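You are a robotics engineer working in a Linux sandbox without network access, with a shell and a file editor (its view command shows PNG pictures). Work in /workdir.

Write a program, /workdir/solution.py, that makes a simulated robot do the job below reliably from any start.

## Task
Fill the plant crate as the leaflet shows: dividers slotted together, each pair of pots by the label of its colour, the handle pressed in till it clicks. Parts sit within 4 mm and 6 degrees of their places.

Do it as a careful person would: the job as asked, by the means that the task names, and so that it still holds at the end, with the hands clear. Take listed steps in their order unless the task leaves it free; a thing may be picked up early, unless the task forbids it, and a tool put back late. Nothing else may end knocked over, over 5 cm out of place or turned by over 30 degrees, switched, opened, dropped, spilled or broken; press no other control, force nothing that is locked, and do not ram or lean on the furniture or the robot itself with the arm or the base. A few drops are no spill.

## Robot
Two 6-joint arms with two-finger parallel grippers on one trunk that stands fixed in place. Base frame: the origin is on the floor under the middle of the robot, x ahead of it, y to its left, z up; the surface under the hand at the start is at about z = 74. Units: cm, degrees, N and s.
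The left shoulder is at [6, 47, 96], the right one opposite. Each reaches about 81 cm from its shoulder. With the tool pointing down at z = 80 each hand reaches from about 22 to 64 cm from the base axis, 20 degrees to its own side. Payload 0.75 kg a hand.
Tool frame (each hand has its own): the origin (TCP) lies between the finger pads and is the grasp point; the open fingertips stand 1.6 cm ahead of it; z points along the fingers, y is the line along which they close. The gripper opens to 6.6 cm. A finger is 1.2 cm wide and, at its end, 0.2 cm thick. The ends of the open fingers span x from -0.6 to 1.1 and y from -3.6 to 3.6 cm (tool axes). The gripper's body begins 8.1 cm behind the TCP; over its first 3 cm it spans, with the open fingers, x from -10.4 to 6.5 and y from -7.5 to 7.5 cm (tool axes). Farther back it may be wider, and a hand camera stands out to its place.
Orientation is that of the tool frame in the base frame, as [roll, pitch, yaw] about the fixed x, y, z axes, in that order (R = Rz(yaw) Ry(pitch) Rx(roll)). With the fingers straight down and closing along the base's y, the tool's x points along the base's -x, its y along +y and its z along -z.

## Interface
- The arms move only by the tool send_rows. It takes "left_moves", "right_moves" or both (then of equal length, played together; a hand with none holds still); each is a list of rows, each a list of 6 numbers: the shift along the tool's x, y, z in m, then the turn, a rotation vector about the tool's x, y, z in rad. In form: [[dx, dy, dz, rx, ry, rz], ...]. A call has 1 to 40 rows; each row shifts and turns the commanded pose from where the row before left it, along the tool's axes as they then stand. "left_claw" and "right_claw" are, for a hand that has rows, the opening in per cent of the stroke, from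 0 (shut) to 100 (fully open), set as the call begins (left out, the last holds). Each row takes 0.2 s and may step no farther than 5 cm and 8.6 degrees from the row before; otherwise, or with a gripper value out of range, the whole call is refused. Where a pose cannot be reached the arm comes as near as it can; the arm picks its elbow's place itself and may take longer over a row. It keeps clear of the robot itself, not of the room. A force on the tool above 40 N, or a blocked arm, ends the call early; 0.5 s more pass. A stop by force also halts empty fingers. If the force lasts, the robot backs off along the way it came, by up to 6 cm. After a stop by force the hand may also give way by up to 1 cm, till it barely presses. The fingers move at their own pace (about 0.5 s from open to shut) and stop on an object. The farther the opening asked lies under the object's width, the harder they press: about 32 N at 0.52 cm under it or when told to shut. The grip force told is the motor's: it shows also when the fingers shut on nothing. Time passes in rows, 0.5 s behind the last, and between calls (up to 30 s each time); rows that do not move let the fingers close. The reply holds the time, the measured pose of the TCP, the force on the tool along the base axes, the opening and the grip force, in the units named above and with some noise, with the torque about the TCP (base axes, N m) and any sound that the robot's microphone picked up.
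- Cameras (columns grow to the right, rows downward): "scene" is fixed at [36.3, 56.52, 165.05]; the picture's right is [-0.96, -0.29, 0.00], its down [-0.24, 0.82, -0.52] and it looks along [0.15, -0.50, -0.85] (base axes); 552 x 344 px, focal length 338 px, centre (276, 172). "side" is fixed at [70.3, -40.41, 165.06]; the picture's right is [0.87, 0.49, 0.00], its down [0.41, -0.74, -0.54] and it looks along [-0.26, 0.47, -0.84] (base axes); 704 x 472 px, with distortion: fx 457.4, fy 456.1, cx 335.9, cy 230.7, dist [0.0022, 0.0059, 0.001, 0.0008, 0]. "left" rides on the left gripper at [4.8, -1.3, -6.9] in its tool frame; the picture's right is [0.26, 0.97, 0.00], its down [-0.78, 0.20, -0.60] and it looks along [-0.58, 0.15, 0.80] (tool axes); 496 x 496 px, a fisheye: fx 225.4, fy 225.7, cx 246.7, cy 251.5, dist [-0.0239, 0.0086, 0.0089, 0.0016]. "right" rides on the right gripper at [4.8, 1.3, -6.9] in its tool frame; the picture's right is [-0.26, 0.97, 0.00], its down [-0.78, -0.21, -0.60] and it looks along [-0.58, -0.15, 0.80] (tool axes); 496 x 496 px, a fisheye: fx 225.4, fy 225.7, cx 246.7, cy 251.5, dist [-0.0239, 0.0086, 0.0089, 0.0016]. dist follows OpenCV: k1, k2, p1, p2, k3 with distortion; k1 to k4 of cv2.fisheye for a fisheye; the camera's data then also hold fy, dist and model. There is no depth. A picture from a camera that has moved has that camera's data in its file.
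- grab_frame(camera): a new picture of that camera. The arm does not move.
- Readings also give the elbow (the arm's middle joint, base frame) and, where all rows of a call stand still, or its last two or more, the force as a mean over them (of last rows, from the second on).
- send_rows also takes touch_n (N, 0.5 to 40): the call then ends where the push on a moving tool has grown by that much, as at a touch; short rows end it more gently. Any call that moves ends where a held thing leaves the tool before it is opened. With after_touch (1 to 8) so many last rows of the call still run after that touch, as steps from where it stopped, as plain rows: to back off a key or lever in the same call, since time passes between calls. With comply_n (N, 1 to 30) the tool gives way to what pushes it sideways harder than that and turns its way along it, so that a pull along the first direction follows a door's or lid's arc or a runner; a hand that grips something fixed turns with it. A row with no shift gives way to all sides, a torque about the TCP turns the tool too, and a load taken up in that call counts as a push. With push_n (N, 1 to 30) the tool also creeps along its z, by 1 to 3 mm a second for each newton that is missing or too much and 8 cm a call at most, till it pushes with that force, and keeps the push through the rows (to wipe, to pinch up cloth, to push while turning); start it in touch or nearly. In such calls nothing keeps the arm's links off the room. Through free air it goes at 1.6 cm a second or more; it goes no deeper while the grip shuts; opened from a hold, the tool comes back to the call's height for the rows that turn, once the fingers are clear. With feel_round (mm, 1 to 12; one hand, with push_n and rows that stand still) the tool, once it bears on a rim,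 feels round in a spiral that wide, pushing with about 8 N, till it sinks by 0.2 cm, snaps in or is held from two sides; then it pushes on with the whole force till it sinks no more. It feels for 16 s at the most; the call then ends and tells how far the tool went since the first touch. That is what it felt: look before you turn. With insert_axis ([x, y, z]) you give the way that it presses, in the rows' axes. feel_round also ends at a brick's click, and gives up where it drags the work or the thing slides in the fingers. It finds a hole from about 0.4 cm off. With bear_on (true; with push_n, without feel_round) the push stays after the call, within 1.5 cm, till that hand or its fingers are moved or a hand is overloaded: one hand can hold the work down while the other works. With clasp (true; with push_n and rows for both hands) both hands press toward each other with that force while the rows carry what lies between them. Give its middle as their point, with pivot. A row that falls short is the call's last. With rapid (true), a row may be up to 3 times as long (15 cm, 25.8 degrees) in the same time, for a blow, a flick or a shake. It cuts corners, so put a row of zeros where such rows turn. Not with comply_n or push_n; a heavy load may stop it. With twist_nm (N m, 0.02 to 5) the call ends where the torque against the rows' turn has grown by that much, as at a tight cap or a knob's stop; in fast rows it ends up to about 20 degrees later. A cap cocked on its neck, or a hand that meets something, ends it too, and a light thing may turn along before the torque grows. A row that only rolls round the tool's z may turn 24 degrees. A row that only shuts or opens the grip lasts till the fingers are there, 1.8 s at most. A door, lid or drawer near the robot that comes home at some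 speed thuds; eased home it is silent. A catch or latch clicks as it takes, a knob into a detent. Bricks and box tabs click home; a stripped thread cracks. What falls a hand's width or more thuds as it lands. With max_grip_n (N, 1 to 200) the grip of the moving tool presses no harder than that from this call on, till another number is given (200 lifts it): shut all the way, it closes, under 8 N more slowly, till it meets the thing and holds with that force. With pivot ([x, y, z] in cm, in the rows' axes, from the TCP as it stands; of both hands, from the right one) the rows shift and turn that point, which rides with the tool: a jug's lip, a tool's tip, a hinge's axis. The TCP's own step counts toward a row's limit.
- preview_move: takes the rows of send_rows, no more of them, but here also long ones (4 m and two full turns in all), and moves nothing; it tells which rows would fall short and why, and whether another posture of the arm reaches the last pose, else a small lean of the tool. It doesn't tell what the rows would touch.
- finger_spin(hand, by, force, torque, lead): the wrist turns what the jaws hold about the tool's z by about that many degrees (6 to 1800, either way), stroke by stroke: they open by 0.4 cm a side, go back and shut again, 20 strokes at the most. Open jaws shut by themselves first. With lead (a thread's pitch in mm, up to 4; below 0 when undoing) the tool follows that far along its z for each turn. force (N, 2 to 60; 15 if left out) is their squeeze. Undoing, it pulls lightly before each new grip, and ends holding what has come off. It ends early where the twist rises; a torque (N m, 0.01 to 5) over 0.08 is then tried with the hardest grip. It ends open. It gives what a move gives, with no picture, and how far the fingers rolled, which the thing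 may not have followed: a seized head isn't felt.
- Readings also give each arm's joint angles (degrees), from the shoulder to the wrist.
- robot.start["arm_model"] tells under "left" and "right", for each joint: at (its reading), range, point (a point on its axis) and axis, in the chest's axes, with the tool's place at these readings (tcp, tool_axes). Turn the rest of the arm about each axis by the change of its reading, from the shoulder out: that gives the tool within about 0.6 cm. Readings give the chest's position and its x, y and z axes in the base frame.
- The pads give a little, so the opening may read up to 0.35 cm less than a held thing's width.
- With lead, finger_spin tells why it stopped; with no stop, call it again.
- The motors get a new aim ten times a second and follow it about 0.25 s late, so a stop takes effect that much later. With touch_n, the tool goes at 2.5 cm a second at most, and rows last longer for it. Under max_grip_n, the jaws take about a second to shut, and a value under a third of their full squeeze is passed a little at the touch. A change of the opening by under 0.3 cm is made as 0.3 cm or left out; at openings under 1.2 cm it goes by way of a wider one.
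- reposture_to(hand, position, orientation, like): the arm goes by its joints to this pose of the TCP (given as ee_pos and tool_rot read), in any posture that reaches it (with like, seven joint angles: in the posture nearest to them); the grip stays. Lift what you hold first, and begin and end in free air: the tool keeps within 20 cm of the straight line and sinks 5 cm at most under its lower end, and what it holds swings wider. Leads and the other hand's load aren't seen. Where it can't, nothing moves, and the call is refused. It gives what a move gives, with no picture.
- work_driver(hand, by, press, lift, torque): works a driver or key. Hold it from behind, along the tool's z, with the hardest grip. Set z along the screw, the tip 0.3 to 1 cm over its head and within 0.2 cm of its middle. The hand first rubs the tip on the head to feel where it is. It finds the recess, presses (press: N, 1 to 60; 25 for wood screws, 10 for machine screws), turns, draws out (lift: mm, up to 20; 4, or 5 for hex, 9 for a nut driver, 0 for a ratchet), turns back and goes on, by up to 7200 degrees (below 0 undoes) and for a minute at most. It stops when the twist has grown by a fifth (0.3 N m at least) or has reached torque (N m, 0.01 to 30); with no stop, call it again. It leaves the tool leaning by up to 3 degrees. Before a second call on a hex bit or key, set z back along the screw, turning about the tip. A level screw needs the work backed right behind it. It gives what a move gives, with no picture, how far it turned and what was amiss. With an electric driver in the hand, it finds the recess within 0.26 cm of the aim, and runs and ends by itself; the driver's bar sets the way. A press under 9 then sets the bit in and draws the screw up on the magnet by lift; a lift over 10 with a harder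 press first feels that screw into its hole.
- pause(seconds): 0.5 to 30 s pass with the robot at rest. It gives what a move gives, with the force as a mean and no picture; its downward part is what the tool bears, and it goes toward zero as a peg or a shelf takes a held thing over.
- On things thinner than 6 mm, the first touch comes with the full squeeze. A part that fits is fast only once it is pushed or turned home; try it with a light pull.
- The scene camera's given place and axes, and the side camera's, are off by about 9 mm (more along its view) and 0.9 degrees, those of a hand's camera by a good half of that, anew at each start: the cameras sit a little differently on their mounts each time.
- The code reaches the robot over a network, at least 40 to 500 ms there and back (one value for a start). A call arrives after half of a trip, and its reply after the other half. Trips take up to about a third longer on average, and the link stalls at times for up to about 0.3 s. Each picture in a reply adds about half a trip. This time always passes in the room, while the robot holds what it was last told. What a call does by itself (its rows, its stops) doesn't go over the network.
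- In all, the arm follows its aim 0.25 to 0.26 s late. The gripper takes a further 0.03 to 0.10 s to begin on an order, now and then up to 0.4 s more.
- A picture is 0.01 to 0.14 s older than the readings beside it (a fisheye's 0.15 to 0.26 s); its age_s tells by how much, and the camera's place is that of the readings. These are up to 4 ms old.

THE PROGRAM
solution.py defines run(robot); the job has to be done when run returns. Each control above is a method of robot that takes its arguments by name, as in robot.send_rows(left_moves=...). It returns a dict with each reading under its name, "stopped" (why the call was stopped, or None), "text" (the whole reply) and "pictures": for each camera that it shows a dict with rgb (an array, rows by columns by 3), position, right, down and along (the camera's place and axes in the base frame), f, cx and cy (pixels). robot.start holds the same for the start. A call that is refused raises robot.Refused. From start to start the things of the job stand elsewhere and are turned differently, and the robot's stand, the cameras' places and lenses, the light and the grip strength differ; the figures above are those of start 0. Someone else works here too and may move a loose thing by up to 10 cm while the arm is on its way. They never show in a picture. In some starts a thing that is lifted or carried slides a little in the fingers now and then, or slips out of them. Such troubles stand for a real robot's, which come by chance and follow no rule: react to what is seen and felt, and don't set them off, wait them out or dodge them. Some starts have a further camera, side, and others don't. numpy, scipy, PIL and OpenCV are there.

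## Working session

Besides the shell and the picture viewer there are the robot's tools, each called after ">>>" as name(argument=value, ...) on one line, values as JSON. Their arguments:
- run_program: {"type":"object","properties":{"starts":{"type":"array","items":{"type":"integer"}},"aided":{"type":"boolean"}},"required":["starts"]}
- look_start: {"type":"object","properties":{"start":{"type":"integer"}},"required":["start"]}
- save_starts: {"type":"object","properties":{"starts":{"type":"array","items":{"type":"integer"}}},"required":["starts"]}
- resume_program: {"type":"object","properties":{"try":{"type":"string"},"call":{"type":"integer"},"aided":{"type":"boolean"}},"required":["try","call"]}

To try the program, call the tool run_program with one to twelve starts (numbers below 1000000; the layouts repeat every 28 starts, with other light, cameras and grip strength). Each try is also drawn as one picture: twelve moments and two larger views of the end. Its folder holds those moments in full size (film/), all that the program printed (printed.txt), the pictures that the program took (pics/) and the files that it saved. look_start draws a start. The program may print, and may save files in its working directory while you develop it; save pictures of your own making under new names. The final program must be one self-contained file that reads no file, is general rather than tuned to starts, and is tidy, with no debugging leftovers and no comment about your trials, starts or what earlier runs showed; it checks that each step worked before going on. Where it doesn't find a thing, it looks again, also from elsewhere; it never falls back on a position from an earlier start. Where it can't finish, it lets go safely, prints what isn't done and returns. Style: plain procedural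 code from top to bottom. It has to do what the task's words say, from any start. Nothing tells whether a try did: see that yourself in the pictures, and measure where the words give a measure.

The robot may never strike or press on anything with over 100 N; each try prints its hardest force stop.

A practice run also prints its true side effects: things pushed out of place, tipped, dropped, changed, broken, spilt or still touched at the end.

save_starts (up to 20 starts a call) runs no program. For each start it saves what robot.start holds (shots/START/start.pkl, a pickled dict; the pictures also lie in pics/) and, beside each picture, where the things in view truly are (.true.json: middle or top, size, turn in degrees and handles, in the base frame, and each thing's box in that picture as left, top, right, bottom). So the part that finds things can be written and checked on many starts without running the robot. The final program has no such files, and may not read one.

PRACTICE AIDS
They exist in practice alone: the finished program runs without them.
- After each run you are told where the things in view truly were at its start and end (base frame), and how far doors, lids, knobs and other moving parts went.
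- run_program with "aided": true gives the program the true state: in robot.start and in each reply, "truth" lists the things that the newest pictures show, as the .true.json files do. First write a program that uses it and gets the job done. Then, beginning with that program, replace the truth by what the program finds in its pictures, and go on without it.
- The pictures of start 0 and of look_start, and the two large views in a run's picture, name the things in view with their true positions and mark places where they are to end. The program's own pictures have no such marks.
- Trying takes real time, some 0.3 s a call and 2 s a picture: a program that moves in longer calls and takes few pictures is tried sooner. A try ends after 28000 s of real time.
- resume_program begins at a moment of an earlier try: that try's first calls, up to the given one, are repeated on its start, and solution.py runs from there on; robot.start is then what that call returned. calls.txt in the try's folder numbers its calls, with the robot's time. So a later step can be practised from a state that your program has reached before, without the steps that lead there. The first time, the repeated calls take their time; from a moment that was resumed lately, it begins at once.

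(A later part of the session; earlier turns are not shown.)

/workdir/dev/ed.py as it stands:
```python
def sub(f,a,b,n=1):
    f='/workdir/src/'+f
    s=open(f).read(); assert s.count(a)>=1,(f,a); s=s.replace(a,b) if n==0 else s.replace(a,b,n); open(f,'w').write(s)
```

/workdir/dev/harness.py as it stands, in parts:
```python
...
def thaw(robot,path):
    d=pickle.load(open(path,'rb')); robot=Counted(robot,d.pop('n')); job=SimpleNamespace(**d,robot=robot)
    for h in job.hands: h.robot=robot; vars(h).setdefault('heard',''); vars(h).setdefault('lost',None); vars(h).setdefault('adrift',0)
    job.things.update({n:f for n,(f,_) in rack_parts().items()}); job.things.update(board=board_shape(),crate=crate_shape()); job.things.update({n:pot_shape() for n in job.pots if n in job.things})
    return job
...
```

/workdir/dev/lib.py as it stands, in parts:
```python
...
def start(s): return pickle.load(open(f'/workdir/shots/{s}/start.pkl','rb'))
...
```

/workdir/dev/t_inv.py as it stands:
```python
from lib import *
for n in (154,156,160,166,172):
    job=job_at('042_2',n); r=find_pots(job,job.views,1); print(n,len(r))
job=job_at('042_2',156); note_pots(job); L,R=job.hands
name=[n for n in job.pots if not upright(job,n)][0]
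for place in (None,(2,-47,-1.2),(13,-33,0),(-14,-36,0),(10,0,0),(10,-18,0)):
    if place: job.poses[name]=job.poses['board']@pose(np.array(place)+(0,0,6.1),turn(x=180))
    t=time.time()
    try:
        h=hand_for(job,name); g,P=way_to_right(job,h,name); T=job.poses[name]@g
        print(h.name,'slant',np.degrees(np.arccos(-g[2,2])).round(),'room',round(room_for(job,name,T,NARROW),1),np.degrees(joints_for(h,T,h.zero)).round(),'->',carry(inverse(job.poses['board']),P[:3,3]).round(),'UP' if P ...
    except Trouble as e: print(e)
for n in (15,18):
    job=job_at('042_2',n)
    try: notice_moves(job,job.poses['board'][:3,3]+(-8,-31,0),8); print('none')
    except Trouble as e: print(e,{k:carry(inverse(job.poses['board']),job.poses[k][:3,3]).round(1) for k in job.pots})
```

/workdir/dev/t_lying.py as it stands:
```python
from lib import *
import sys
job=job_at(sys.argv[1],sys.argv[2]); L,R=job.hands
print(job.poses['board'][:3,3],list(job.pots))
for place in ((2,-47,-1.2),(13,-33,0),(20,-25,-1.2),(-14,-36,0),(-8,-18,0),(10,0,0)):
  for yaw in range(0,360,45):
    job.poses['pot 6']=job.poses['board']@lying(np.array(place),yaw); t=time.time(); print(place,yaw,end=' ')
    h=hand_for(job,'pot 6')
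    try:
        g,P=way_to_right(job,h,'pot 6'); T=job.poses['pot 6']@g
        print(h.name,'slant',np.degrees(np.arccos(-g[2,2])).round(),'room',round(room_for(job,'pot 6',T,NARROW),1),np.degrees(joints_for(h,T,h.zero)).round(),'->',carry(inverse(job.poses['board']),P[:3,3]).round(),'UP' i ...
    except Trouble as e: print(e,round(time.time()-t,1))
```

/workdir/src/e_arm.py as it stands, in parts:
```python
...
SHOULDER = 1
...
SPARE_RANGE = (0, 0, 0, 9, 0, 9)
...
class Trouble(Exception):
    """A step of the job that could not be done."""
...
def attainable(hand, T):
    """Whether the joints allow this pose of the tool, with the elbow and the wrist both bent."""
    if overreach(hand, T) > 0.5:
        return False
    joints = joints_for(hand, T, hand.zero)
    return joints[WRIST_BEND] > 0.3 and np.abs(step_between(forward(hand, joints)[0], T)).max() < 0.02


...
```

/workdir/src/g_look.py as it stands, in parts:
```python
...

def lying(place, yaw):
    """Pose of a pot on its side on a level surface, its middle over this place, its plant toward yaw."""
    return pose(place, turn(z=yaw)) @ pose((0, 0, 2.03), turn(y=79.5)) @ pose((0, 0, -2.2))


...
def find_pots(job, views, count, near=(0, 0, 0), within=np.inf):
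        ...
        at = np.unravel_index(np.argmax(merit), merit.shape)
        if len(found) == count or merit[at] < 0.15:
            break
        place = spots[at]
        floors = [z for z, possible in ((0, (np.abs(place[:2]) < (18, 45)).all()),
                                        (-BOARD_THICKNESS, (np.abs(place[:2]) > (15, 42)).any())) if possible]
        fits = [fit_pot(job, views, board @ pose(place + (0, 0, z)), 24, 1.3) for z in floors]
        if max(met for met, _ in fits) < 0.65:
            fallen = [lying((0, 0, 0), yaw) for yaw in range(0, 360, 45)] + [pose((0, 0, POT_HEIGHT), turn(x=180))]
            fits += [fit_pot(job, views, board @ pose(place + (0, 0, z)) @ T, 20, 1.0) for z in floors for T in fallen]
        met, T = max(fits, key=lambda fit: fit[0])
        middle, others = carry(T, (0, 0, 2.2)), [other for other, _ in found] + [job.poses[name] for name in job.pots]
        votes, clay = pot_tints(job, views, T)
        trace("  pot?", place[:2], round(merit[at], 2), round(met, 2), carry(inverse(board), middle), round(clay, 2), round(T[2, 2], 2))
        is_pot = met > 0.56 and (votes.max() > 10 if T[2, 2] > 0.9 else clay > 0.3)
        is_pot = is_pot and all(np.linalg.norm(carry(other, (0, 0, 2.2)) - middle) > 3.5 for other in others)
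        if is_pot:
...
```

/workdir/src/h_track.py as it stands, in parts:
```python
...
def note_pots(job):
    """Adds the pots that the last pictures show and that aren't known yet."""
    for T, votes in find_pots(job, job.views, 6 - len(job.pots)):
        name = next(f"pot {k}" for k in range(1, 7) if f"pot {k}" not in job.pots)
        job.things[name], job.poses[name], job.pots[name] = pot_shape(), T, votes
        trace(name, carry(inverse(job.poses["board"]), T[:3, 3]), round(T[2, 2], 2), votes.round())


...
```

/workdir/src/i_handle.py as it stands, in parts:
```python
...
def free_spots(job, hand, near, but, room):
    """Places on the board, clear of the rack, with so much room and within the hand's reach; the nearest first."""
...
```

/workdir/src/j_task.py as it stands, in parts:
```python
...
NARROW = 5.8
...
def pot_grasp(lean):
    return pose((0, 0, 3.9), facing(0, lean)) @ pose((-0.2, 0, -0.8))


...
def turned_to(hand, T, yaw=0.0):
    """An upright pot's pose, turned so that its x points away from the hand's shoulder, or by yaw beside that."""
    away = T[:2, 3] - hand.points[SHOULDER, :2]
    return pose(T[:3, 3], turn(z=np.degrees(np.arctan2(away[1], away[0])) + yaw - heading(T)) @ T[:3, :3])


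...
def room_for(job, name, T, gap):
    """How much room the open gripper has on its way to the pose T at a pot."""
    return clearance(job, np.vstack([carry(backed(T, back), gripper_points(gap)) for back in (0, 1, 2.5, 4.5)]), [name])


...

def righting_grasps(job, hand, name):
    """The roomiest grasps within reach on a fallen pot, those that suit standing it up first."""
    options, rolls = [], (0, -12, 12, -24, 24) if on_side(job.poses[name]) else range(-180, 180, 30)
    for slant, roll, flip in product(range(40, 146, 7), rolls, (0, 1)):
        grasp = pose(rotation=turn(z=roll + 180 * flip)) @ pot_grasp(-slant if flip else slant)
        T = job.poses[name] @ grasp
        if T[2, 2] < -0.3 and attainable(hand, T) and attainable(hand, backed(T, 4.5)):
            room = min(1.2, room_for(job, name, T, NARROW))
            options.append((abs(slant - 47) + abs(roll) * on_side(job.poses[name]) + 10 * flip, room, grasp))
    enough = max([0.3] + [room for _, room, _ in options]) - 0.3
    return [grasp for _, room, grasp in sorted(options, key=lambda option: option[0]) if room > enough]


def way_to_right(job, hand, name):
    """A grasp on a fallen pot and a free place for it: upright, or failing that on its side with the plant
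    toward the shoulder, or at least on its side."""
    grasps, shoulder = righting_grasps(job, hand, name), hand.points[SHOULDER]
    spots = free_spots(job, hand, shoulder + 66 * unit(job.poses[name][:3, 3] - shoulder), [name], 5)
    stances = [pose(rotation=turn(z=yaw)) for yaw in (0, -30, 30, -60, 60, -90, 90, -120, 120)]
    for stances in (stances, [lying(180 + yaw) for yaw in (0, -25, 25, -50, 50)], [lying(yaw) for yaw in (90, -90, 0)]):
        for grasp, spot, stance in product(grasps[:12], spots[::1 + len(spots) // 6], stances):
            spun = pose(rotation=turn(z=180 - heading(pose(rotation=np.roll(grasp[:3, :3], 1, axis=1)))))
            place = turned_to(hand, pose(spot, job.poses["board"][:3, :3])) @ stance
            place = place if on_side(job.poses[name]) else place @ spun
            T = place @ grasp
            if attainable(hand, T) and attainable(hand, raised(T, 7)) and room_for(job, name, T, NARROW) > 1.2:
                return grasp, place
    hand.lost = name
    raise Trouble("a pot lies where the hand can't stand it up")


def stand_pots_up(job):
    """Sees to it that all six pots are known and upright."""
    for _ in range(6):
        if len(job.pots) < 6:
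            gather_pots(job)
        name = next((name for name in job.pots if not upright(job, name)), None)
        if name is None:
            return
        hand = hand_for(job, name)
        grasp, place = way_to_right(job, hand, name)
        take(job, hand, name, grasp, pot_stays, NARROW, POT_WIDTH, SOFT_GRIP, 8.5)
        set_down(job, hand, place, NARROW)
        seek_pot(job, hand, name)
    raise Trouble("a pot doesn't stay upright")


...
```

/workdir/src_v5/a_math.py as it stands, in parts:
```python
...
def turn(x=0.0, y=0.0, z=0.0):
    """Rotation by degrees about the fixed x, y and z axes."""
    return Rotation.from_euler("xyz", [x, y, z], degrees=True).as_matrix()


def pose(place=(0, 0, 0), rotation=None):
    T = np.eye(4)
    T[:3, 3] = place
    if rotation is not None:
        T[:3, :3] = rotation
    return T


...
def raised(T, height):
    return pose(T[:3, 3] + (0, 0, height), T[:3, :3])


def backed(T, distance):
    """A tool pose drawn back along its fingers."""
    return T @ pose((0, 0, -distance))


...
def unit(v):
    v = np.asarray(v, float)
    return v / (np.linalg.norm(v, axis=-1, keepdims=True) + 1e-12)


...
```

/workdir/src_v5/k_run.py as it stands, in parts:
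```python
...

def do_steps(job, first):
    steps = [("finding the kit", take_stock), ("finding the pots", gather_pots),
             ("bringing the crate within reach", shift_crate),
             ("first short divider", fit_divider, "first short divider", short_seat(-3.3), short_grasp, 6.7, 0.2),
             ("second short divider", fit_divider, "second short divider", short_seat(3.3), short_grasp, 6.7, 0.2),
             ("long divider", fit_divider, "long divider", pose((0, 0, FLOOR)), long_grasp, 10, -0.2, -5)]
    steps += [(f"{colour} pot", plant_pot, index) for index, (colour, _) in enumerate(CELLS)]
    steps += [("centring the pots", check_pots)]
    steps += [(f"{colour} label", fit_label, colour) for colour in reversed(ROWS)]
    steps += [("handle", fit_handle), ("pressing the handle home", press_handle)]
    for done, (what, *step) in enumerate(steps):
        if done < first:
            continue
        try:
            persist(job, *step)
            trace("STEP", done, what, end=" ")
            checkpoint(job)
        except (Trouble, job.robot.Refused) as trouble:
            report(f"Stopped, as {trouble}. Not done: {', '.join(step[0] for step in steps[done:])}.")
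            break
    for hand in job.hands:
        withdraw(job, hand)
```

```bash
cd /workdir/dev; python3 - <<'E'
from ed import sub
s=open('/workdir/src/j_task.py').read()
a=s.index("def righting_grasps(");b=s.index("def stand_pots_up(")
s=s[:a]+'''def righting_grasps(job, hand, name):
    """The roomiest grasps within reach on a fallen pot, those that suit standing it up first."""
    options = []
    for slant, roll, flip in product(range(40, 146, 7), (0, -12, 12, -24, 24), (0, 1)):
        grasp = pose(rotation=turn(z=roll + 180 * flip)) @ pot_grasp(-slant if flip else slant)
        T = job.poses[name] @ grasp
        if T[2, 2] < -0.3 and attainable(hand, T) and attainable(hand, backed(T, 4.5)):
            room = min(1.2, room_for(job, name, T, NARROW))
            options.append((abs(slant - 47) + abs(roll) + 10 * flip, room, grasp))
    enough = max([0.3] + [room for _, room, _ in options]) - 0.3
    return [grasp for _, room, grasp in sorted(options, key=lambda option: option[0]) if room > enough]


def way_to_right(job, hand, name):
    """A grasp on a fallen pot and a free place for it: upright, or failing that on its side with the plant
    toward the shoulder. A pot that stands on its head may be laid on its side any way round."""
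    shoulder, on_head = hand.points[SHOULDER], job.poses[name][2, 2] < -0.9
    spots = free_spots(job, hand, shoulder + 66 * unit(job.poses[name][:3, 3] - shoulder), [name], 5)
    goals = [[pose(rotation=turn(z=yaw)) for yaw in (0, -30, 30, -60, 60, -90, 90, -120, 120)],
             [lying(180 + yaw) for yaw in (0, -25, 25, -50, 50)], [lying(yaw) for yaw in (90, -90, 0)]]
    for spin in (0, 45, -45, 90, -90) if on_head else (0,):
        if on_head:
            job.poses[name] = turned_to(hand, job.poses[name], spin)
        grasps = righting_grasps(job, hand, name)
        for stances in goals[1:] if on_head else goals[:2]:
            for grasp, spot, stance in product(grasps[:12], spots[::1 + len(spots) // 6], stances):
                place = turned_to(hand, pose(spot, job.poses["board"][:3, :3])) @ stance
                T = place @ grasp
                if attainable(hand, T) and attainable(hand, raised(T, 7)) and room_for(job, name, T, NARROW) > 1.2:
                    return grasp, place
    hand.lost = name
    raise Trouble("a pot lies where the hand can't stand it up")


'''+s[b:]
open('/workdir/src/j_task.py','w').write(s)
sub('g_look.py','''def lying(place, yaw):
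    """Pose of a pot on its side on a level surface, its middle over this place, its plant toward yaw."""
    return pose(place, turn(z=yaw)) @ pose((0, 0, 2.03), turn(y=79.5)) @ pose((0, 0, -2.2))
''','''def lying(yaw):
    """Pose of a pot on its side on a level surface, its middle over the origin, its plant toward yaw."""
    return pose((0, 0, 2.03), turn(y=79.5, z=yaw)) @ pose((0, 0, -2.2))
''')
sub('g_look.py',"lying((0, 0, 0), yaw)","lying(yaw)")
s=open('t_inv.py').read()
s=s[:s.index('for n in (15,18)')].replace('(154,156,160,166,172)','()')
open('t_inv.py','w').write(s)
s=open('t_lying.py').read().replace("lying(np.array(place),yaw)","pose(place)@lying(yaw)"); open('t_lying.py','w').write(s)
E
python3 t_inv.py; timeout 400 python3 t_lying.py 042_14 10 | cut -c1-170
```

```text
  pot? [ -7. -22.] 0.44 0.79 [ -6.4  -21.54   3.91] 0.46 -1.0
pot 1 [ -6.4  -21.54   6.11] -1.0 [0. 0. 0.]
right slant 124.0 room 1.0 [ 60.  37. 117. -96.  49. 148.] -> [ -2. -21.   2.] lie [ 30.  65.  47.  28. 103.  38.] 1.2
a pot lies where the hand can't stand it up
a pot lies where the hand can't stand it up
right slant 124.0 room 1.1 [  -2.   30.  145.   99.   55. -174.] -> [  1. -32.   2.] lie [ 29.  63.  51. -14. 108. -19.] 0.3
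a pot lies where the hand can't stand it up
right slant 124.0 room 1.1 [  19.   54.   76.   78.   46. -116.] -> [  4. -32.   2.] lie [ 32.  63.  51. -27. 102. -37.] 1.4
[47.56 -0.31 75.22] []
(2, -47, -1.2) 0 right slant 54.0 room 0.8 [ 0. 57. 58. -1. 91. -1.] -> [ 12. -38.   0.] UP [  20.   39.  104. -103.   33.  134.] 0.7
(2, -47, -1.2) 45 right slant 47.0 room 0.8 [ 10.  56.  62. -19.  89. -32.] -> [ 12. -38.   0.] UP [ 19.  38. 101. -86.  28. 116.] 0.7
(2, -47, -1.2) 90 right slant 47.0 room 0.8 [ 16.  42.  91. -36.  61. -54.] -> [ 12. -38.   0.] UP [ 19.  38. 101. -86.  28. 116.] 0.8
(2, -47, -1.2) 135 right slant 47.0 room 0.8 [ 14.  30. 117. -65.  30. -66.] -> [ 12. -38.   0.] UP [ 19.  38. 101. -86.  28. 116.] 0.7
(2, -47, -1.2) 180 right slant 61.0 room 0.8 [ -1.  26. 117.   2.  18. 175.] -> [ 12. -38.   0.] UP [  22.   41.  106. -115.   41.  146.] 0.6
(2, -47, -1.2) 225 right slant 47.0 room 0.8 [-15.  31. 115.  62.  33.  65.] -> [ 12. -38.   0.] UP [ 19.  38. 101. -86.  28. 116.] 0.6
(2, -47, -1.2) 270 right slant 47.0 room 0.8 [-16.  43.  89.  35.  64.  52.] -> [ 12. -38.   0.] UP [ 19.  38. 101. -86.  28. 116.] 0.8
(2, -47, -1.2) 315 right slant 47.0 room 0.8 [-10.  57.  60.  17.  91.  30.] -> [ 12. -38.   0.] UP [ 19.  38. 101. -86.  28. 116.] 0.8
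(13, -33, 0) 0 right slant 82.0 room 2.1 [14. 61. 43. -1. 74. 13.] -> [ 14. -31.   2.] lie [  17.   54.   57.    1.   72. -155.] 2.7
(13, -33, 0) 45 right slant 82.0 room 2.1 [ 15.  60.  44.   1.  74. -32.] -> [ 14. -33.   2.] lie [  15.   53.   58.    1.   71. -155.] 2.7
(13, -33, 0) 90 right slant 47.0 room 1.4 [ 27.  66.  41. -34.  82. -51.] -> [ 12. -34.   0.] UP [ 26.  42.  92. -72.  39. 111.] 0.4
(13, -33, 0) 135 right slant 47.0 room 2.0 [ 27.  48.  75. -40.  52. -86.] -> [ 12. -34.   0.] UP [ 23.  39.  99. -85.  28. 113.] 0.4
(13, -33, 0) 180 right slant 47.0 room 1.9 [ 18.  38.  95. -30.  17.  43.] -> [ 12. -32.   0.] UP [ 25.  39.  98. -85.  28. -66.] 0.4
(13, -33, 0) 225 right slant 47.0 room 2.0 [  6.  41.  90.  44.  31. 104.] -> [ 12. -31.   0.] UP [ 26.  40.  97. -83.  28. 111.] 0.3
(13, -33, 0) 270 right slant 47.0 room 2.0 [ 1. 57. 57. 35. 70. 76.] -> [ 12. -29.   0.] UP [ 28.  40.  96. -82.  28. 110.] 0.4
(13, -33, 0) 315 right slant 68.0 room 1.4 [ 7. 59. 47. 17. 73. 42.] -> [ 14. -30.   2.] lie [  25.   50.   66.  -18.   61. -143.] 3.0
(20, -25, -1.2) 0 right slant 110.0 room 0.7 [ 22.  64.  45. -15.  43.  29.] -> [  4. -30.   2.] lie [  18.   55.   60.   11.   93. -161.] 0.9
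(20, -25, -1.2) 45 right slant 110.0 room 0.7 [ 16.  65.  41.  20.  48. -41.] -> [  5. -34.   2.] lie [  12.   55.   60.   11.   94. -161.] 1.3
(20, -25, -1.2) 90 a pot lies where the hand can't stand it up 0.1
(20, -25, -1.2) 135 right slant 47.0 room 0.2 [ 30.  66.  42. -34.  57. -86.] -> [ 12. -28.   0.] UP [ 32.  44.  88. -69.  39. 107.] 0.1
(20, -25, -1.2) 180 right slant 47.0 room 0.7 [ 24.  55.  64. -22.  33.  38.] -> [ 12. -26.   0.] UP [ 30.  42.  94. -81.  28. -71.] 0.2
(20, -25, -1.2) 225 right slant 47.0 room 0.8 [ 14.  56.  61.  29.  38. 128.] -> [ 12. -25.   0.] UP [ 32.  42.  92. -78.  28. 106.] 0.2
(20, -25, -1.2) 270 a pot lies where the hand can't stand it up 0.1
(20, -25, -1.2) 315 right slant 110.0 room 0.1 [ 25.  67.  38. -29.  55.  83.] -> [ 10. -31.   2.] lie [ 25.  59.  53. -29.  86. 147.] 0.9
(-14, -36, 0) 0 right slant 47.0 room 2.0 [ 14.  36. 101.   7.  75.   9.] -> [  9. -26.   0.] UP [ 32.  38. 101. -87.  28. 116.] 0.6
(-14, -36, 0) 45 right slant 47.0 room 2.0 [ 28.  35. 102. -10.  74. -13.] -> [  9. -29.   0.] UP [ 29.  37. 104. -89.  28. 119.] 0.6
(-14, -36, 0) 90 right slant 47.0 room 2.0 [ 40.  28. 117. -29.  60. -31.] -> [ 10. -32.   0.] UP [ 26.  37. 102. -87.  28. 117.] 0.7
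(-14, -36, 0) 135 right slant 47.0 room 2.0 [ 45.  19. 138. -59.  39. -39.] -> [ 12. -31.   0.] UP [ 26.  40.  97. -83.  28. 111.] 0.7
(-14, -36, 0) 180 right slant 54.0 room 1.3 [ 37.  12. 148. -80.  23. 106.] -> [ 14. -29.   2.] lie [ 22.  40.  90. -26.  27.  20.] 3.0
(-14, -36, 0) 225 right slant 54.0 room 1.4 [  0.  13. 145.  70.  27.  73.] -> [ 10. -26.   0.] UP [ 35.  44.  93. -84.  43. 123.] 0.6
(-14, -36, 0) 270 right slant 47.0 room 2.0 [ -5.  20. 134.  52.  43.  39.] -> [  9. -25.   0.] UP [ 33.  39. 100. -85.  28. 114.] 0.8
(-14, -36, 0) 315 right slant 47.0 room 2.0 [  2.  30. 113.  25.  63.  28.] -> [  9. -25.   0.] UP [ 33.  39. 100. -85.  28. 114.] 0.8
(-8, -18, 0) 0 right slant 47.0 room 0.9 [32. 56. 60. 16. 93. 27.] -> [ -2. -16.   0.] UP [ 48.  33. 112. -97.  29. 129.] 0.8
(-8, -18, 0) 45 right slant 54.0 room 2.0 [41. 54. 60. -2. 91. -5.] -> [ 10. -16.   0.] UP [  20.   46.   88.   91.   31. -118.] 0.7
(-8, -18, 0) 90 right slant 47.0 room 0.9 [ 51.  52.  67. -21.  87. -35.] -> [ 10. -16.   0.] UP [ 39.  46.  85. -71.  29.  98.] 0.8
(-8, -18, 0) 135 right slant 47.0 room 2.0 [ 57.  38.  96. -38.  59. -56.] -> [ 10. -16.   0.] UP [ 39.  46.  85. -71.  29.  98.] 0.8
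(-8, -18, 0) 180 right slant 47.0 room 1.9 [ 53.  27. 120. -66.  27. 110.] -> [ 10. -16.   0.] UP [21. 46. 85. 73. 29. 81.] 0.7
(-8, -18, 0) 225 right slant 61.0 room 2.0 [ 38.  24. 118.   8.  19. 165.] -> [ 10. -16.   0.] UP [  19.   48.   90.  106.   37. -133.] 0.6
(-8, -18, 0) 270 right slant 47.0 room 2.0 [ 24.  30. 114.  56.  37.  66.] -> [ -2. -16.   0.] UP [ 48.  33. 112. -97.  29. 129.] 0.7
(-8, -18, 0) 315 right slant 47.0 room 2.0 [24. 42. 87. 33. 68. 50.] -> [ -2. -16.   0.] UP [ 48.  33. 112. -97.  29. 129.] 0.8
(10, 0, 0) 0 a pot lies where the hand can't stand it up 0.1
(10, 0, 0) 45 right slant 117.0 room 0.6 [ 45.  67.  38. -17.  37.   7.] -> [  5. -27.   2.] lie [  13.   56.   62.   32.   87. -152.] 0.4
(10, 0, 0) 90 a pot lies where the hand can't stand it up 0.6
(10, 0, 0) 135 a pot lies where the hand can't stand it up 0.0
(10, 0, 0) 180 left slant 47.0 room 1.2 [ 49.  66.  39. -25.  48.  68.] -> [-9.  5.  0.] UP [ 69.  50.  77. -54.  65. -62.] 0.1
(10, 0, 0) 225 a pot lies where the hand can't stand it up 0.0
(10, 0, 0) 270 a pot lies where the hand can't stand it up 0.4
(10, 0, 0) 315 a pot lies where the hand can't stand it up 0.4
```

```bash
cd /workdir/dev; python3 - <<'E'
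from ed import sub
sub('j_task.py',"if T[2, 2] < -0.3 and","if T[2, 2] < -0.68 and")
E
python3 t_inv.py
cat > x18.py <<'E'

def run(robot):
    t=robot.start['time']
    for d,n,first in (('042_start2',156,9),('042_start2',13,2),('042_start0',162,9)):
        line=[l for l in open(f'/workdir/runs/{d}/calls.txt') if l.startswith(f'{n} ')][0]
        if abs(float(line.split()[1])-t)<1: break
    job=thaw(robot,f'/workdir/runs/{d}/look_{n:03d}.pkl')
    for h in job.hands: h.limits=h.limits+np.radians(np.outer(SPARE_RANGE,(1,-1)))
    note_pots(job)
    do_steps(job,first,first+1)
E
python3 - <<'E'
from ed import sub
sub('k_run.py',"def do_steps(job, first):","def do_steps(job, first, last=99):")
sub('k_run.py',"if done < first:","if not first <= done < last:")
E
cd ..; ./mk.sh dev/x18.py
```

```text
  pot? [ -7. -22.] 0.44 0.79 [ -6.4  -21.54   3.91] 0.46 -1.0
pot 1 [ -6.4  -21.54   6.11] -1.0 [0. 0. 0.]
a pot lies where the hand can't stand it up
a pot lies where the hand can't stand it up
a pot lies where the hand can't stand it up
a pot lies where the hand can't stand it up
a pot lies where the hand can't stand it up
a pot lies where the hand can't stand it up
```

```bash
cd /workdir/dev; python3 - <<'E'
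from ed import sub
s=open('/workdir/src/j_task.py').read()
a=s.index("def way_to_right(");b=s.index("def stand_pots_up(")
s=s[:a]+'''def way_to_right(job, hand, name):
    """A grasp on a fallen pot and a free place for it: upright, or failing that on its side with the plant
    toward the shoulder. A pot that stands on its head is tilted so far that it topples onto its side."""
    shoulder, on_head = hand.points[SHOULDER], job.poses[name][2, 2] < -0.9
    spots = free_spots(job, hand, shoulder + 66 * unit(job.poses[name][:3, 3] - shoulder), [name], 5)
    goals = [[pose(rotation=turn(z=yaw)) for yaw in (0, -30, 30, -60, 60, -90, 90, -120, 120)],
             [lying(180 + yaw) for yaw in (0, -25, 25, -50, 50)]]
    if on_head:
        goals = [[pose((0, 0, 2.6), turn(y=115, z=yaw)) @ pose((0, 0, -3.9)) for yaw in (180, 90, -90, 0)]]
    for spin in (0, 90, -90, 180) if on_head else (0,):
        if on_head:
            job.poses[name] = turned_to(hand, job.poses[name], spin)
        grasps = righting_grasps(job, hand, name, range(159, 181, 7) if on_head else range(40, 126, 7))
        for stances in goals:
            for grasp, spot, stance in product(grasps[:12], spots[::1 + len(spots) // 6], stances):
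                place = turned_to(hand, pose(spot, job.poses["board"][:3, :3])) @ stance
                T = place @ grasp
                if attainable(hand, T) and attainable(hand, raised(T, 7)) and room_for(job, name, T, NARROW) > 1.2:
                    return grasp, place
    hand.lost = name
    raise Trouble("a pot lies where the hand can't stand it up")


'''+s[b:]
open('/workdir/src/j_task.py','w').write(s)
sub('j_task.py',"def righting_grasps(job, hand, name):","def righting_grasps(job, hand, name, slants):")
sub('j_task.py',"product(range(40, 146, 7),","product(slants,")
sub('j_task.py',"if T[2, 2] < -0.68 and ","if ")
E
python3 t_inv.py; cd ..; ./mk.sh dev/x18.py
```

```text
  pot? [ -7. -22.] 0.44 0.79 [ -6.4  -21.54   3.91] 0.46 -1.0
pot 1 [ -6.4  -21.54   6.11] -1.0 [0. 0. 0.]
right slant 159.0 room 1.3 [ 41.  28. 111.   0.  20.  -0.] -> [ -2. -23.   4.] lie [23. 49. 78. 44. 74. 52.] 0.2
right slant 166.0 room 0.6 [  4.  28. 113.   8.  25. 160.] -> [  4. -25.   4.] lie [ 43.  63.  54. -47.  88. 109.] 0.3
right slant 166.0 room 1.1 [ 17.  47.  72.   4.  47. 164.] -> [  4. -25.   4.] lie [ 43.  63.  54. -47.  88. 109.] 0.2
right slant 159.0 room 0.4 [ 44.  21. 127. -31.  42. -51.] -> [  1. -25.   4.] lie [ 44.  52.  72. -44.  76. 125.] 1.6
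a pot lies where the hand can't stand it up
right slant 159.0 room 1.8 [33. 51. 65.  0. 43. -0.] -> [ -1. -22.   4.] lie [24. 53. 71. 44. 76. 55.] 0.2
```

>>> resume_program(try="042_start2", call=156, aided=true)

```text
start 2: the program ran to its end; ended at 409 s after 62 calls; force stops 2, the hardest at 48 N; side effects: none; picture: runs/044_start2/film.png
truly, at the start (base frame, cm): short divider middle [44.5, 33.3, 76.8], turned -90.0 degrees; short divider middle [48.5, 33.3, 76.8], turned -90.0 degrees; long divider middle [52.5, 33.3, 76.8], turned -90.0 degrees; potted purple pup middle [60.8, -25.2, 78.3], turned -14.0 degrees; potted purple pup middle [36.8, -37.8, 78.3], turned 46.0 degrees; purple label middle [36.5, 25.8, 79.8], turned -90.0 degrees; potted green pup middle [37.4, -17.7, 78.3], turned 175.0 degrees; potted green pup middle [49.0, -22.1, 78.3], turned -179.0 degrees; green label middle [36.5, 40.8, 79.8], turned -90.0 degrees; potted yellow pup middle [57.9, -34.4, 78.3], turned -10.0 degrees; potted yellow pup middle [33.2, -9.2, 78.3], turned -173.0 degrees; yellow label middle [36.5, 33.3, 79.8], turned -90.0 degrees; crate handle middle [60.3, 33.3, 82.4], turned -90.0 degrees; blue potting board middle [47.5, 4.8, 76.1], turned -90.0 degrees; plant crate middle [52.0, 4.8, 77.1], turned -90.0 degrees
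truly, at the end (base frame, cm): short divider middle [38.8, -0.8, 77.1], turned 4.0 degrees; short divider middle [38.4, 5.8, 77.1], turned 4.0 degrees; long divider middle [38.6, 2.6, 77.1], turned -86.0 degrees; potted purple pup middle [35.0, 8.9, 78.9], turned 28.0 degrees; potted purple pup middle [41.5, 9.6, 78.9], turned 87.0 degrees; purple label middle [36.5, 25.8, 79.8], turned -90.0 degrees; potted green pup middle [35.3, 2.3, 78.9], turned 165.0 degrees; potted green pup middle [42.0, 2.8, 78.9], turned -154.0 degrees; green label middle [36.5, 40.8, 79.8], turned -90.0 degrees; potted yellow pup middle [57.9, -34.4, 78.3], turned -10.0 degrees; potted yellow pup middle [56.6, -12.7, 78.3], turned -80.0 degrees; yellow label middle [36.5, 33.3, 79.8], turned -90.0 degrees; crate handle middle [60.3, 33.3, 82.4], turned -90.0 degrees; plant crate middle [38.6, 2.5, 77.1], turned -86.0 degrees; blue potting board middle [47.5, 4.8, 76.1], turned -90.0 degrees
```

>>> resume_program(try="042_start2", call=13, aided=true)

```text
start 2: the program ran to its end; ended at 76 s after 30 calls; force stops 0; side effects: none; picture: runs/045_start2/film.png
truly, at the start (base frame, cm): short divider middle [44.5, 33.3, 76.8], turned -90.0 degrees; short divider middle [48.5, 33.3, 76.8], turned -90.0 degrees; long divider middle [52.5, 33.3, 76.8], turned -90.0 degrees; potted purple pup middle [60.8, -25.2, 78.3], turned -14.0 degrees; potted purple pup middle [36.8, -37.8, 78.3], turned 46.0 degrees; purple label middle [36.5, 25.8, 79.8], turned -90.0 degrees; potted green pup middle [37.4, -17.7, 78.3], turned 175.0 degrees; potted green pup middle [49.0, -22.1, 78.3], turned -179.0 degrees; green label middle [36.5, 40.8, 79.8], turned -90.0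 degrees; potted yellow pup middle [57.9, -34.4, 78.3], turned -10.0 degrees; potted yellow pup middle [33.2, -9.2, 78.3], turned -173.0 degrees; yellow label middle [36.5, 33.3, 79.8], turned -90.0 degrees; crate handle middle [60.3, 33.3, 82.4], turned -90.0 degrees; blue potting board middle [47.5, 4.8, 76.1], turned -90.0 degrees; plant crate middle [52.0, 4.8, 77.1], turned -90.0 degrees
truly, at the end (base frame, cm): short divider middle [44.5, 33.3, 76.8], turned -90.0 degrees; short divider middle [48.5, 33.3, 76.8], turned -90.0 degrees; long divider middle [52.5, 33.3, 76.8], turned -90.0 degrees; potted purple pup middle [60.8, -25.2, 78.3], turned -14.0 degrees; potted purple pup middle [36.8, -37.8, 78.3], turned 46.0 degrees; purple label middle [36.5, 25.8, 79.8], turned -90.0 degrees; potted green pup middle [38.7, -27.0, 78.3], turned 134.0 degrees; potted green pup middle [49.0, -22.1, 78.3], turned -179.0 degrees; green label middle [36.5, 40.8, 79.8], turned -90.0 degrees; potted yellow pup middle [57.9, -34.4, 78.3], turned -10.0 degrees; potted yellow pup middle [41.5, -17.4, 78.3], turned 174.0 degrees; yellow label middle [36.5, 33.3, 79.8], turned -90.0 degrees; crate handle middle [60.3, 33.3, 82.4], turned -90.0 degrees; plant crate middle [38.6, 1.9, 77.1], turned -86.0 degrees; blue potting board middle [47.5, 4.8, 76.1], turned -90.0 degrees
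```

>>> resume_program(try="042_start0", call=162, aided=true)

```text
start 0: the program ran to its end; ended at 388 s after 30 calls; force stops 0; side effects: none; picture: runs/046_start0/film.png
truly, at the start (base frame, cm): short divider middle [44.5, 33.3, 76.8], turned -90.0 degrees; short divider middle [48.5, 33.3, 76.8], turned -90.0 degrees; long divider middle [52.5, 33.3, 76.8], turned -90.0 degrees; potted purple pup middle [58.3, -21.3, 78.3], turned 169.0 degrees; potted purple pup middle [38.8, -33.4, 78.3], turned -112.0 degrees; purple label middle [36.5, 25.8, 79.8], turned -90.0 degrees; potted green pup middle [35.6, 2.8, 78.3], turned 161.0 degrees; potted green pup middle [52.1, -30.1, 78.3], turned -109.0 degrees; green label middle [36.5, 40.8, 79.8], turned -90.0 degrees; potted yellow pup middle [34.3, -11.2, 78.3], turned -84.0 degrees; potted yellow pup middle [48.0, -14.1, 78.3], turned 111.0 degrees; yellow label middle [36.5, 33.3, 79.8], turned -90.0 degrees; crate handle middle [60.3, 33.3, 82.4], turned -90.0 degrees; blue potting board middle [47.5, 4.8, 76.1], turned -90.0 degrees; plant crate middle [52.0, 4.8, 77.1], turned -90.0 degrees
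truly, at the end (base frame, cm): short divider middle [37.6, -0.1, 77.1], turned 1.0 degrees; short divider middle [37.6, 6.5, 77.1], turned 1.0 degrees; long divider middle [37.6, 3.2, 77.1], turned -89.0 degrees; potted purple pup middle [34.3, 9.7, 78.9], turned -153.0 degrees; potted purple pup middle [40.8, 9.9, 78.9], turned -76.0 degrees; purple label middle [36.5, 25.8, 79.8], turned -90.0 degrees; potted green pup middle [41.1, 3.3, 78.9], turned 156.0 degrees; potted green pup middle [34.3, 3.2, 78.9], turned 95.0 degrees; green label middle [36.5, 40.8, 79.8], turned -90.0 degrees; potted yellow pup middle [35.7, -17.3, 78.3], turned -91.0 degrees; potted yellow pup middle [48.0, -14.1, 78.3], turned 111.0 degrees; yellow label middle [36.5, 33.3, 79.8], turned -90.0 degrees; crate handle middle [60.3, 33.3, 82.4], turned -90.0 degrees; plant crate middle [37.6, 3.1, 77.1], turned -89.0 degrees; blue potting board middle [47.5, 4.8, 76.1], turned -90.0 degrees
```

```bash
cd /workdir; for d in $(ls -d runs/* | tail -3); do echo == $d; grep -vE "TRUTH|stops so far" $d/log.txt | cut -c1-140; done
```

```text
== runs/044_start2
  pot? [ -7. -22.] 0.44 0.79 [ -6.4  -21.54   3.91] 0.46 -1.0
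pot 1 [ -6.4  -21.54   6.11] -1.0 [0. 0. 0.]
   free r [ 0.86 -0.21 -0.12 -0.17 -0.03 -0.11]
  look 158 r:board 34/35 r:crate 46/46 r:pot 53/73
   grasp miss [ 0.29  0.68 -0.33 -0.13  0.13  0.05]
   gap 4.42
  look 161 r:board 8/13 r:crate 2/2 r:pot 42/65
   free r [ 2.29  0.38  2.15  0.23 -0.41  0.06]
  look 163 r:board 2/4 r:crate 199/225 r:pot 39/65
   free r [ 0.73  1.11  1.64  0.37 -0.12  0.27]
  look 165 r:board 11/11 r:crate 146/156 r:pot 38/65
   free r [ 0.62  1.25 -0.89  0.27  0.2  -0.03]
  look 170 r:board 46/48 r:crate 154/164
  pot? [ -5. -22.] 0.44 0.31 [ -3.82 -22.27   2.04] 0.15 0.18
  pot? [27. -4.] 0.17 0.41 [31.47 -1.92  0.82] 0.0 0.18
  pot? [ -4. -25.] 0.16 0.79 [ -3.02 -23.27   2.05] 0.12 0.18
   free r [ 0.63  1.58 -1.62  0.18  0.19  0.08]
  look 172 r:board 50/51 r:crate 125/132
  pot? [ -5. -22.] 0.48 0.9 [ -2.96 -23.26   2.02] 0.27 0.18
  pot? [ -4. -24.] 0.2 0.9 [ -2.99 -23.31   2.04] 0.29 0.18
   free r [ 1.07  2.09  1.62  0.5  -0.29 -0.13]
  look 174 r:board 41/42
  pot? [ -5. -24.] 0.27 0.73 [ -3.04 -23.2    2.03] 0.29 0.18
   free r [-1.69  0.34  0.24 -0.02  0.23 -0.06]
  look 176 r:board 98/100 r:crate 213/221
  pot? [ -5. -22.] 0.5 0.74 [ -2.99 -23.25   2.04] 0.09 0.18
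  pot? [27. -3.] 0.16 0.53 [31.4  -2.47  0.84] 0.0 0.18
   free r [ 0.63  0.55 -0.91  0.04  0.26 -0.04]
   free l [ 2.42 -0.29 -0.33  0.12  0.03  0.19]
  look 179 l:board 230/307 l:crate 230/241
  pot? [27. -6.] 0.19 0.5 [30.79 -6.68  2.7 ] 0.0 -1.0
   free l [ 1.34 -2.36 -0.5   0.23 -0.17 -0.19]
   free r [ 1.06  0.15 -1.91  0.05  0.32 -0.17]
  look 182 r:board 91/97 r:crate 213/213
  pot? [ -5. -21.] 0.6 0.73 [ -3.05 -23.55   2.03] 0.13 0.18
  pot? [ -3. -22.] 0.19 0.88 [ -2.95 -23.66   2.02] 0.11 0.18
   free r [-0.93 -0.38 -2.55 -0.25  0.26  0.08]
   free l [-0.92 -1.31 -0.48 -0.01  0.39 -0.44]
  look 185 l:board 252/333 l:crate 62/64
   free l [-0.18  0.72 -0.27  0.14 -0.09 -0.14]
   free r [ 2.25  2.05 -1.8  -0.11  0.12 -0.01]
  look 188 r:board 58/61 r:crate 123/132
  pot? [ -5. -24.] 0.45 0.78 [ -3.03 -23.28   2.02] 0.32 0.18
pot 1 [ -1.64 -24.94   1.62] 0.18 [ 0.  0. 54.]
   free r [ 0.24 -2.14  0.06  0.02  0.06 -0.25]
  look 190 r:board 24/25 r:crate 145/180 r:pot 55/76
   grasp miss [-0.46  1.37 -0.44 -0.05 -0.    0.36]
   gap 4.44
  look 193 r:board 13/13 r:crate 67/83 r:pot 44/75
   free r [-1.33  1.21  2.42  0.16 -0.14  0.15]
  look 195 r:board 245/311 r:crate 60/60 r:pot 42/80
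   free r [-1.83 -0.03 -0.91 -0.23  0.26  0.04]
  look 197 r:board 8/9 r:crate 78/83 r:pot 45/78
   free r [-0.26  1.61 -2.57 -0.12  0.16  0.17]
  look 202 r:board 26/27 r:crate 134/134
  pot? [ 10. -17.] 0.6 0.98 [  9.18 -17.41   2.19] 0.2 1.0
pot 1 [  9.18 -17.41  -0.01] 1.0 [ 0.  0. 88.]
   free r [ 1.44  0.71  1.16  0.03 -0.13 -0.  ]
  look 204 r:board 50/52 r:pot 72/73
   grasp miss [ 1.93  1.15  1.01  0.   -0.13 -0.18]
   gap 4.42
  look 207 r:board 35/35 r:pot 53/61
   free r [ 0.49 -0.26  1.06  0.06  0.03  0.08]
  look 209 r:board 172/198 r:crate 195/199 r:pot 55/61
  look 212 r:board 164/194 r:crate 135/138 r:pot 53/63
   pot over [0.56 0.84 2.89]
  look 216 r:board 221/244 r:crate 248/254 r:pot 66/74
pot 3 seated [-0.2  -0.23  0.11 -0.07  0.02 -0.15]
STEP 9 green pot checkpoint 216
== runs/045_start2
   free r [ 1.53  1.34  3.32  0.38 -0.43  0.1 ]
  look 15 r:board 123/156 r:crate 240/294 r:pot 66/73
   grasp miss [ 1.4   1.63 -0.5  -0.05 -0.03 -0.12]
   gap 4.4
  look 18 r:board 61/76 r:crate 173/236 r:pot 55/61
   free r [-1.39 -0.37 -0.71 -0.03  0.01 -0.03]
  look 20 r:board 49/49 r:pot 52/61
  pot? [ -9. -32.] 0.75 0.98 [ -8.88 -31.78   2.26] 0.0 1.0
TROUBLE 20 a pot has been moved
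checkpoint 20
   free r [-1.47  1.47 -0.12  0.08  0.02  0.12]
  look 22 r:board 13/19 r:crate 72/78 r:pot 55/61
   free r [ 0.35 -0.4   0.7   0.07 -0.29 -0.1 ]
  look 24 r:board 20/21 r:crate 94/118 r:pot 52/61
   free r [-0.34 -0.44 -0.94 -0.19 -0.05 -0.08]
  look 29 r:board 53/54 r:crate 165/196
  pot? [ -6. -22.] 0.71 0.94 [ -6.09 -22.13   2.23] 0.3 1.0
pot 3 [ -6.09 -22.13   0.03] 1.0 [ 0.  0. 84.]
   free r [ 1.49 -0.58 -0.48 -0.26  0.25  0.05]
   free l [ 0.89  0.29  3.7  -0.15 -0.3   0.16]
  look 33 l:board 17/18 l:crate 191/193 r:board 51/71 r:crate 242/317
   gap 1.06
  look 41 l:board 33/36 l:crate 188/190 r:board 92/99 r:crate 199/224
crate at [ 0.04  0.14  0.   -0.   -0.   -0.31] 0.6093850480086174 0.6119365634204901
STEP 2 bringing the crate within reach checkpoint 41
== runs/046_start0
  pot? [ 10. -31.] 0.66 0.81 [ 12.67 -30.05   2.02] 0.42 0.18
pot 2 [ 14.75 -29.47   1.62] 0.18 [ 0. 92.  0.]
   free r [-0.12  1.6  -0.7   0.19  0.    0.23]
  look 164 r:board 12/14 r:pot 64/75
   grasp miss [ 0.06 -0.16 -0.3   0.02  0.18  0.23]
   gap 4.44
  look 167 r:board 9/9 r:pot 23/34
   free r [-2.33  1.89  1.75  0.32 -0.07  0.45]
  look 169 r:board 260/339 r:crate 212/226 r:pot 34/34
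   free r [ 1.44  2.44  1.65  0.45 -0.28  0.33]
  look 171 r:board 33/34 r:crate 100/108 r:pot 34/34
   free r [ 0.67  0.63 -0.    0.16  0.07 -0.02]
  look 176 r:board 23/25
  pot? [ 12. -28.] 0.73 0.96 [ 12.08 -28.26   2.21] 0.32 1.0
pot 2 [ 12.08 -28.26   0.01] 1.0 [ 0. 91.  0.]
   free r [ 0.8   2.07  1.12  0.25 -0.34  0.18]
  look 178 r:board 16/16 r:pot 70/75
   grasp miss [-0.3   0.87  2.84  0.09  0.11  0.25]
   gap 4.44
  look 181 r:board 10/10 r:pot 52/67
   free r [ 1.59 -0.76  4.95  0.28 -0.42 -0.17]
  look 183 r:board 176/235 r:crate 184/188 r:pot 54/66
  look 186 r:board 155/229 r:crate 116/118 r:pot 45/67
   pot over [ 0.05 -0.02  1.94]
  look 190 r:board 217/287 r:crate 226/231 r:pot 58/75
pot 2 seated [-0.52  0.63  0.15 -0.05  0.07  0.05]
STEP 9 green pot checkpoint 190
```

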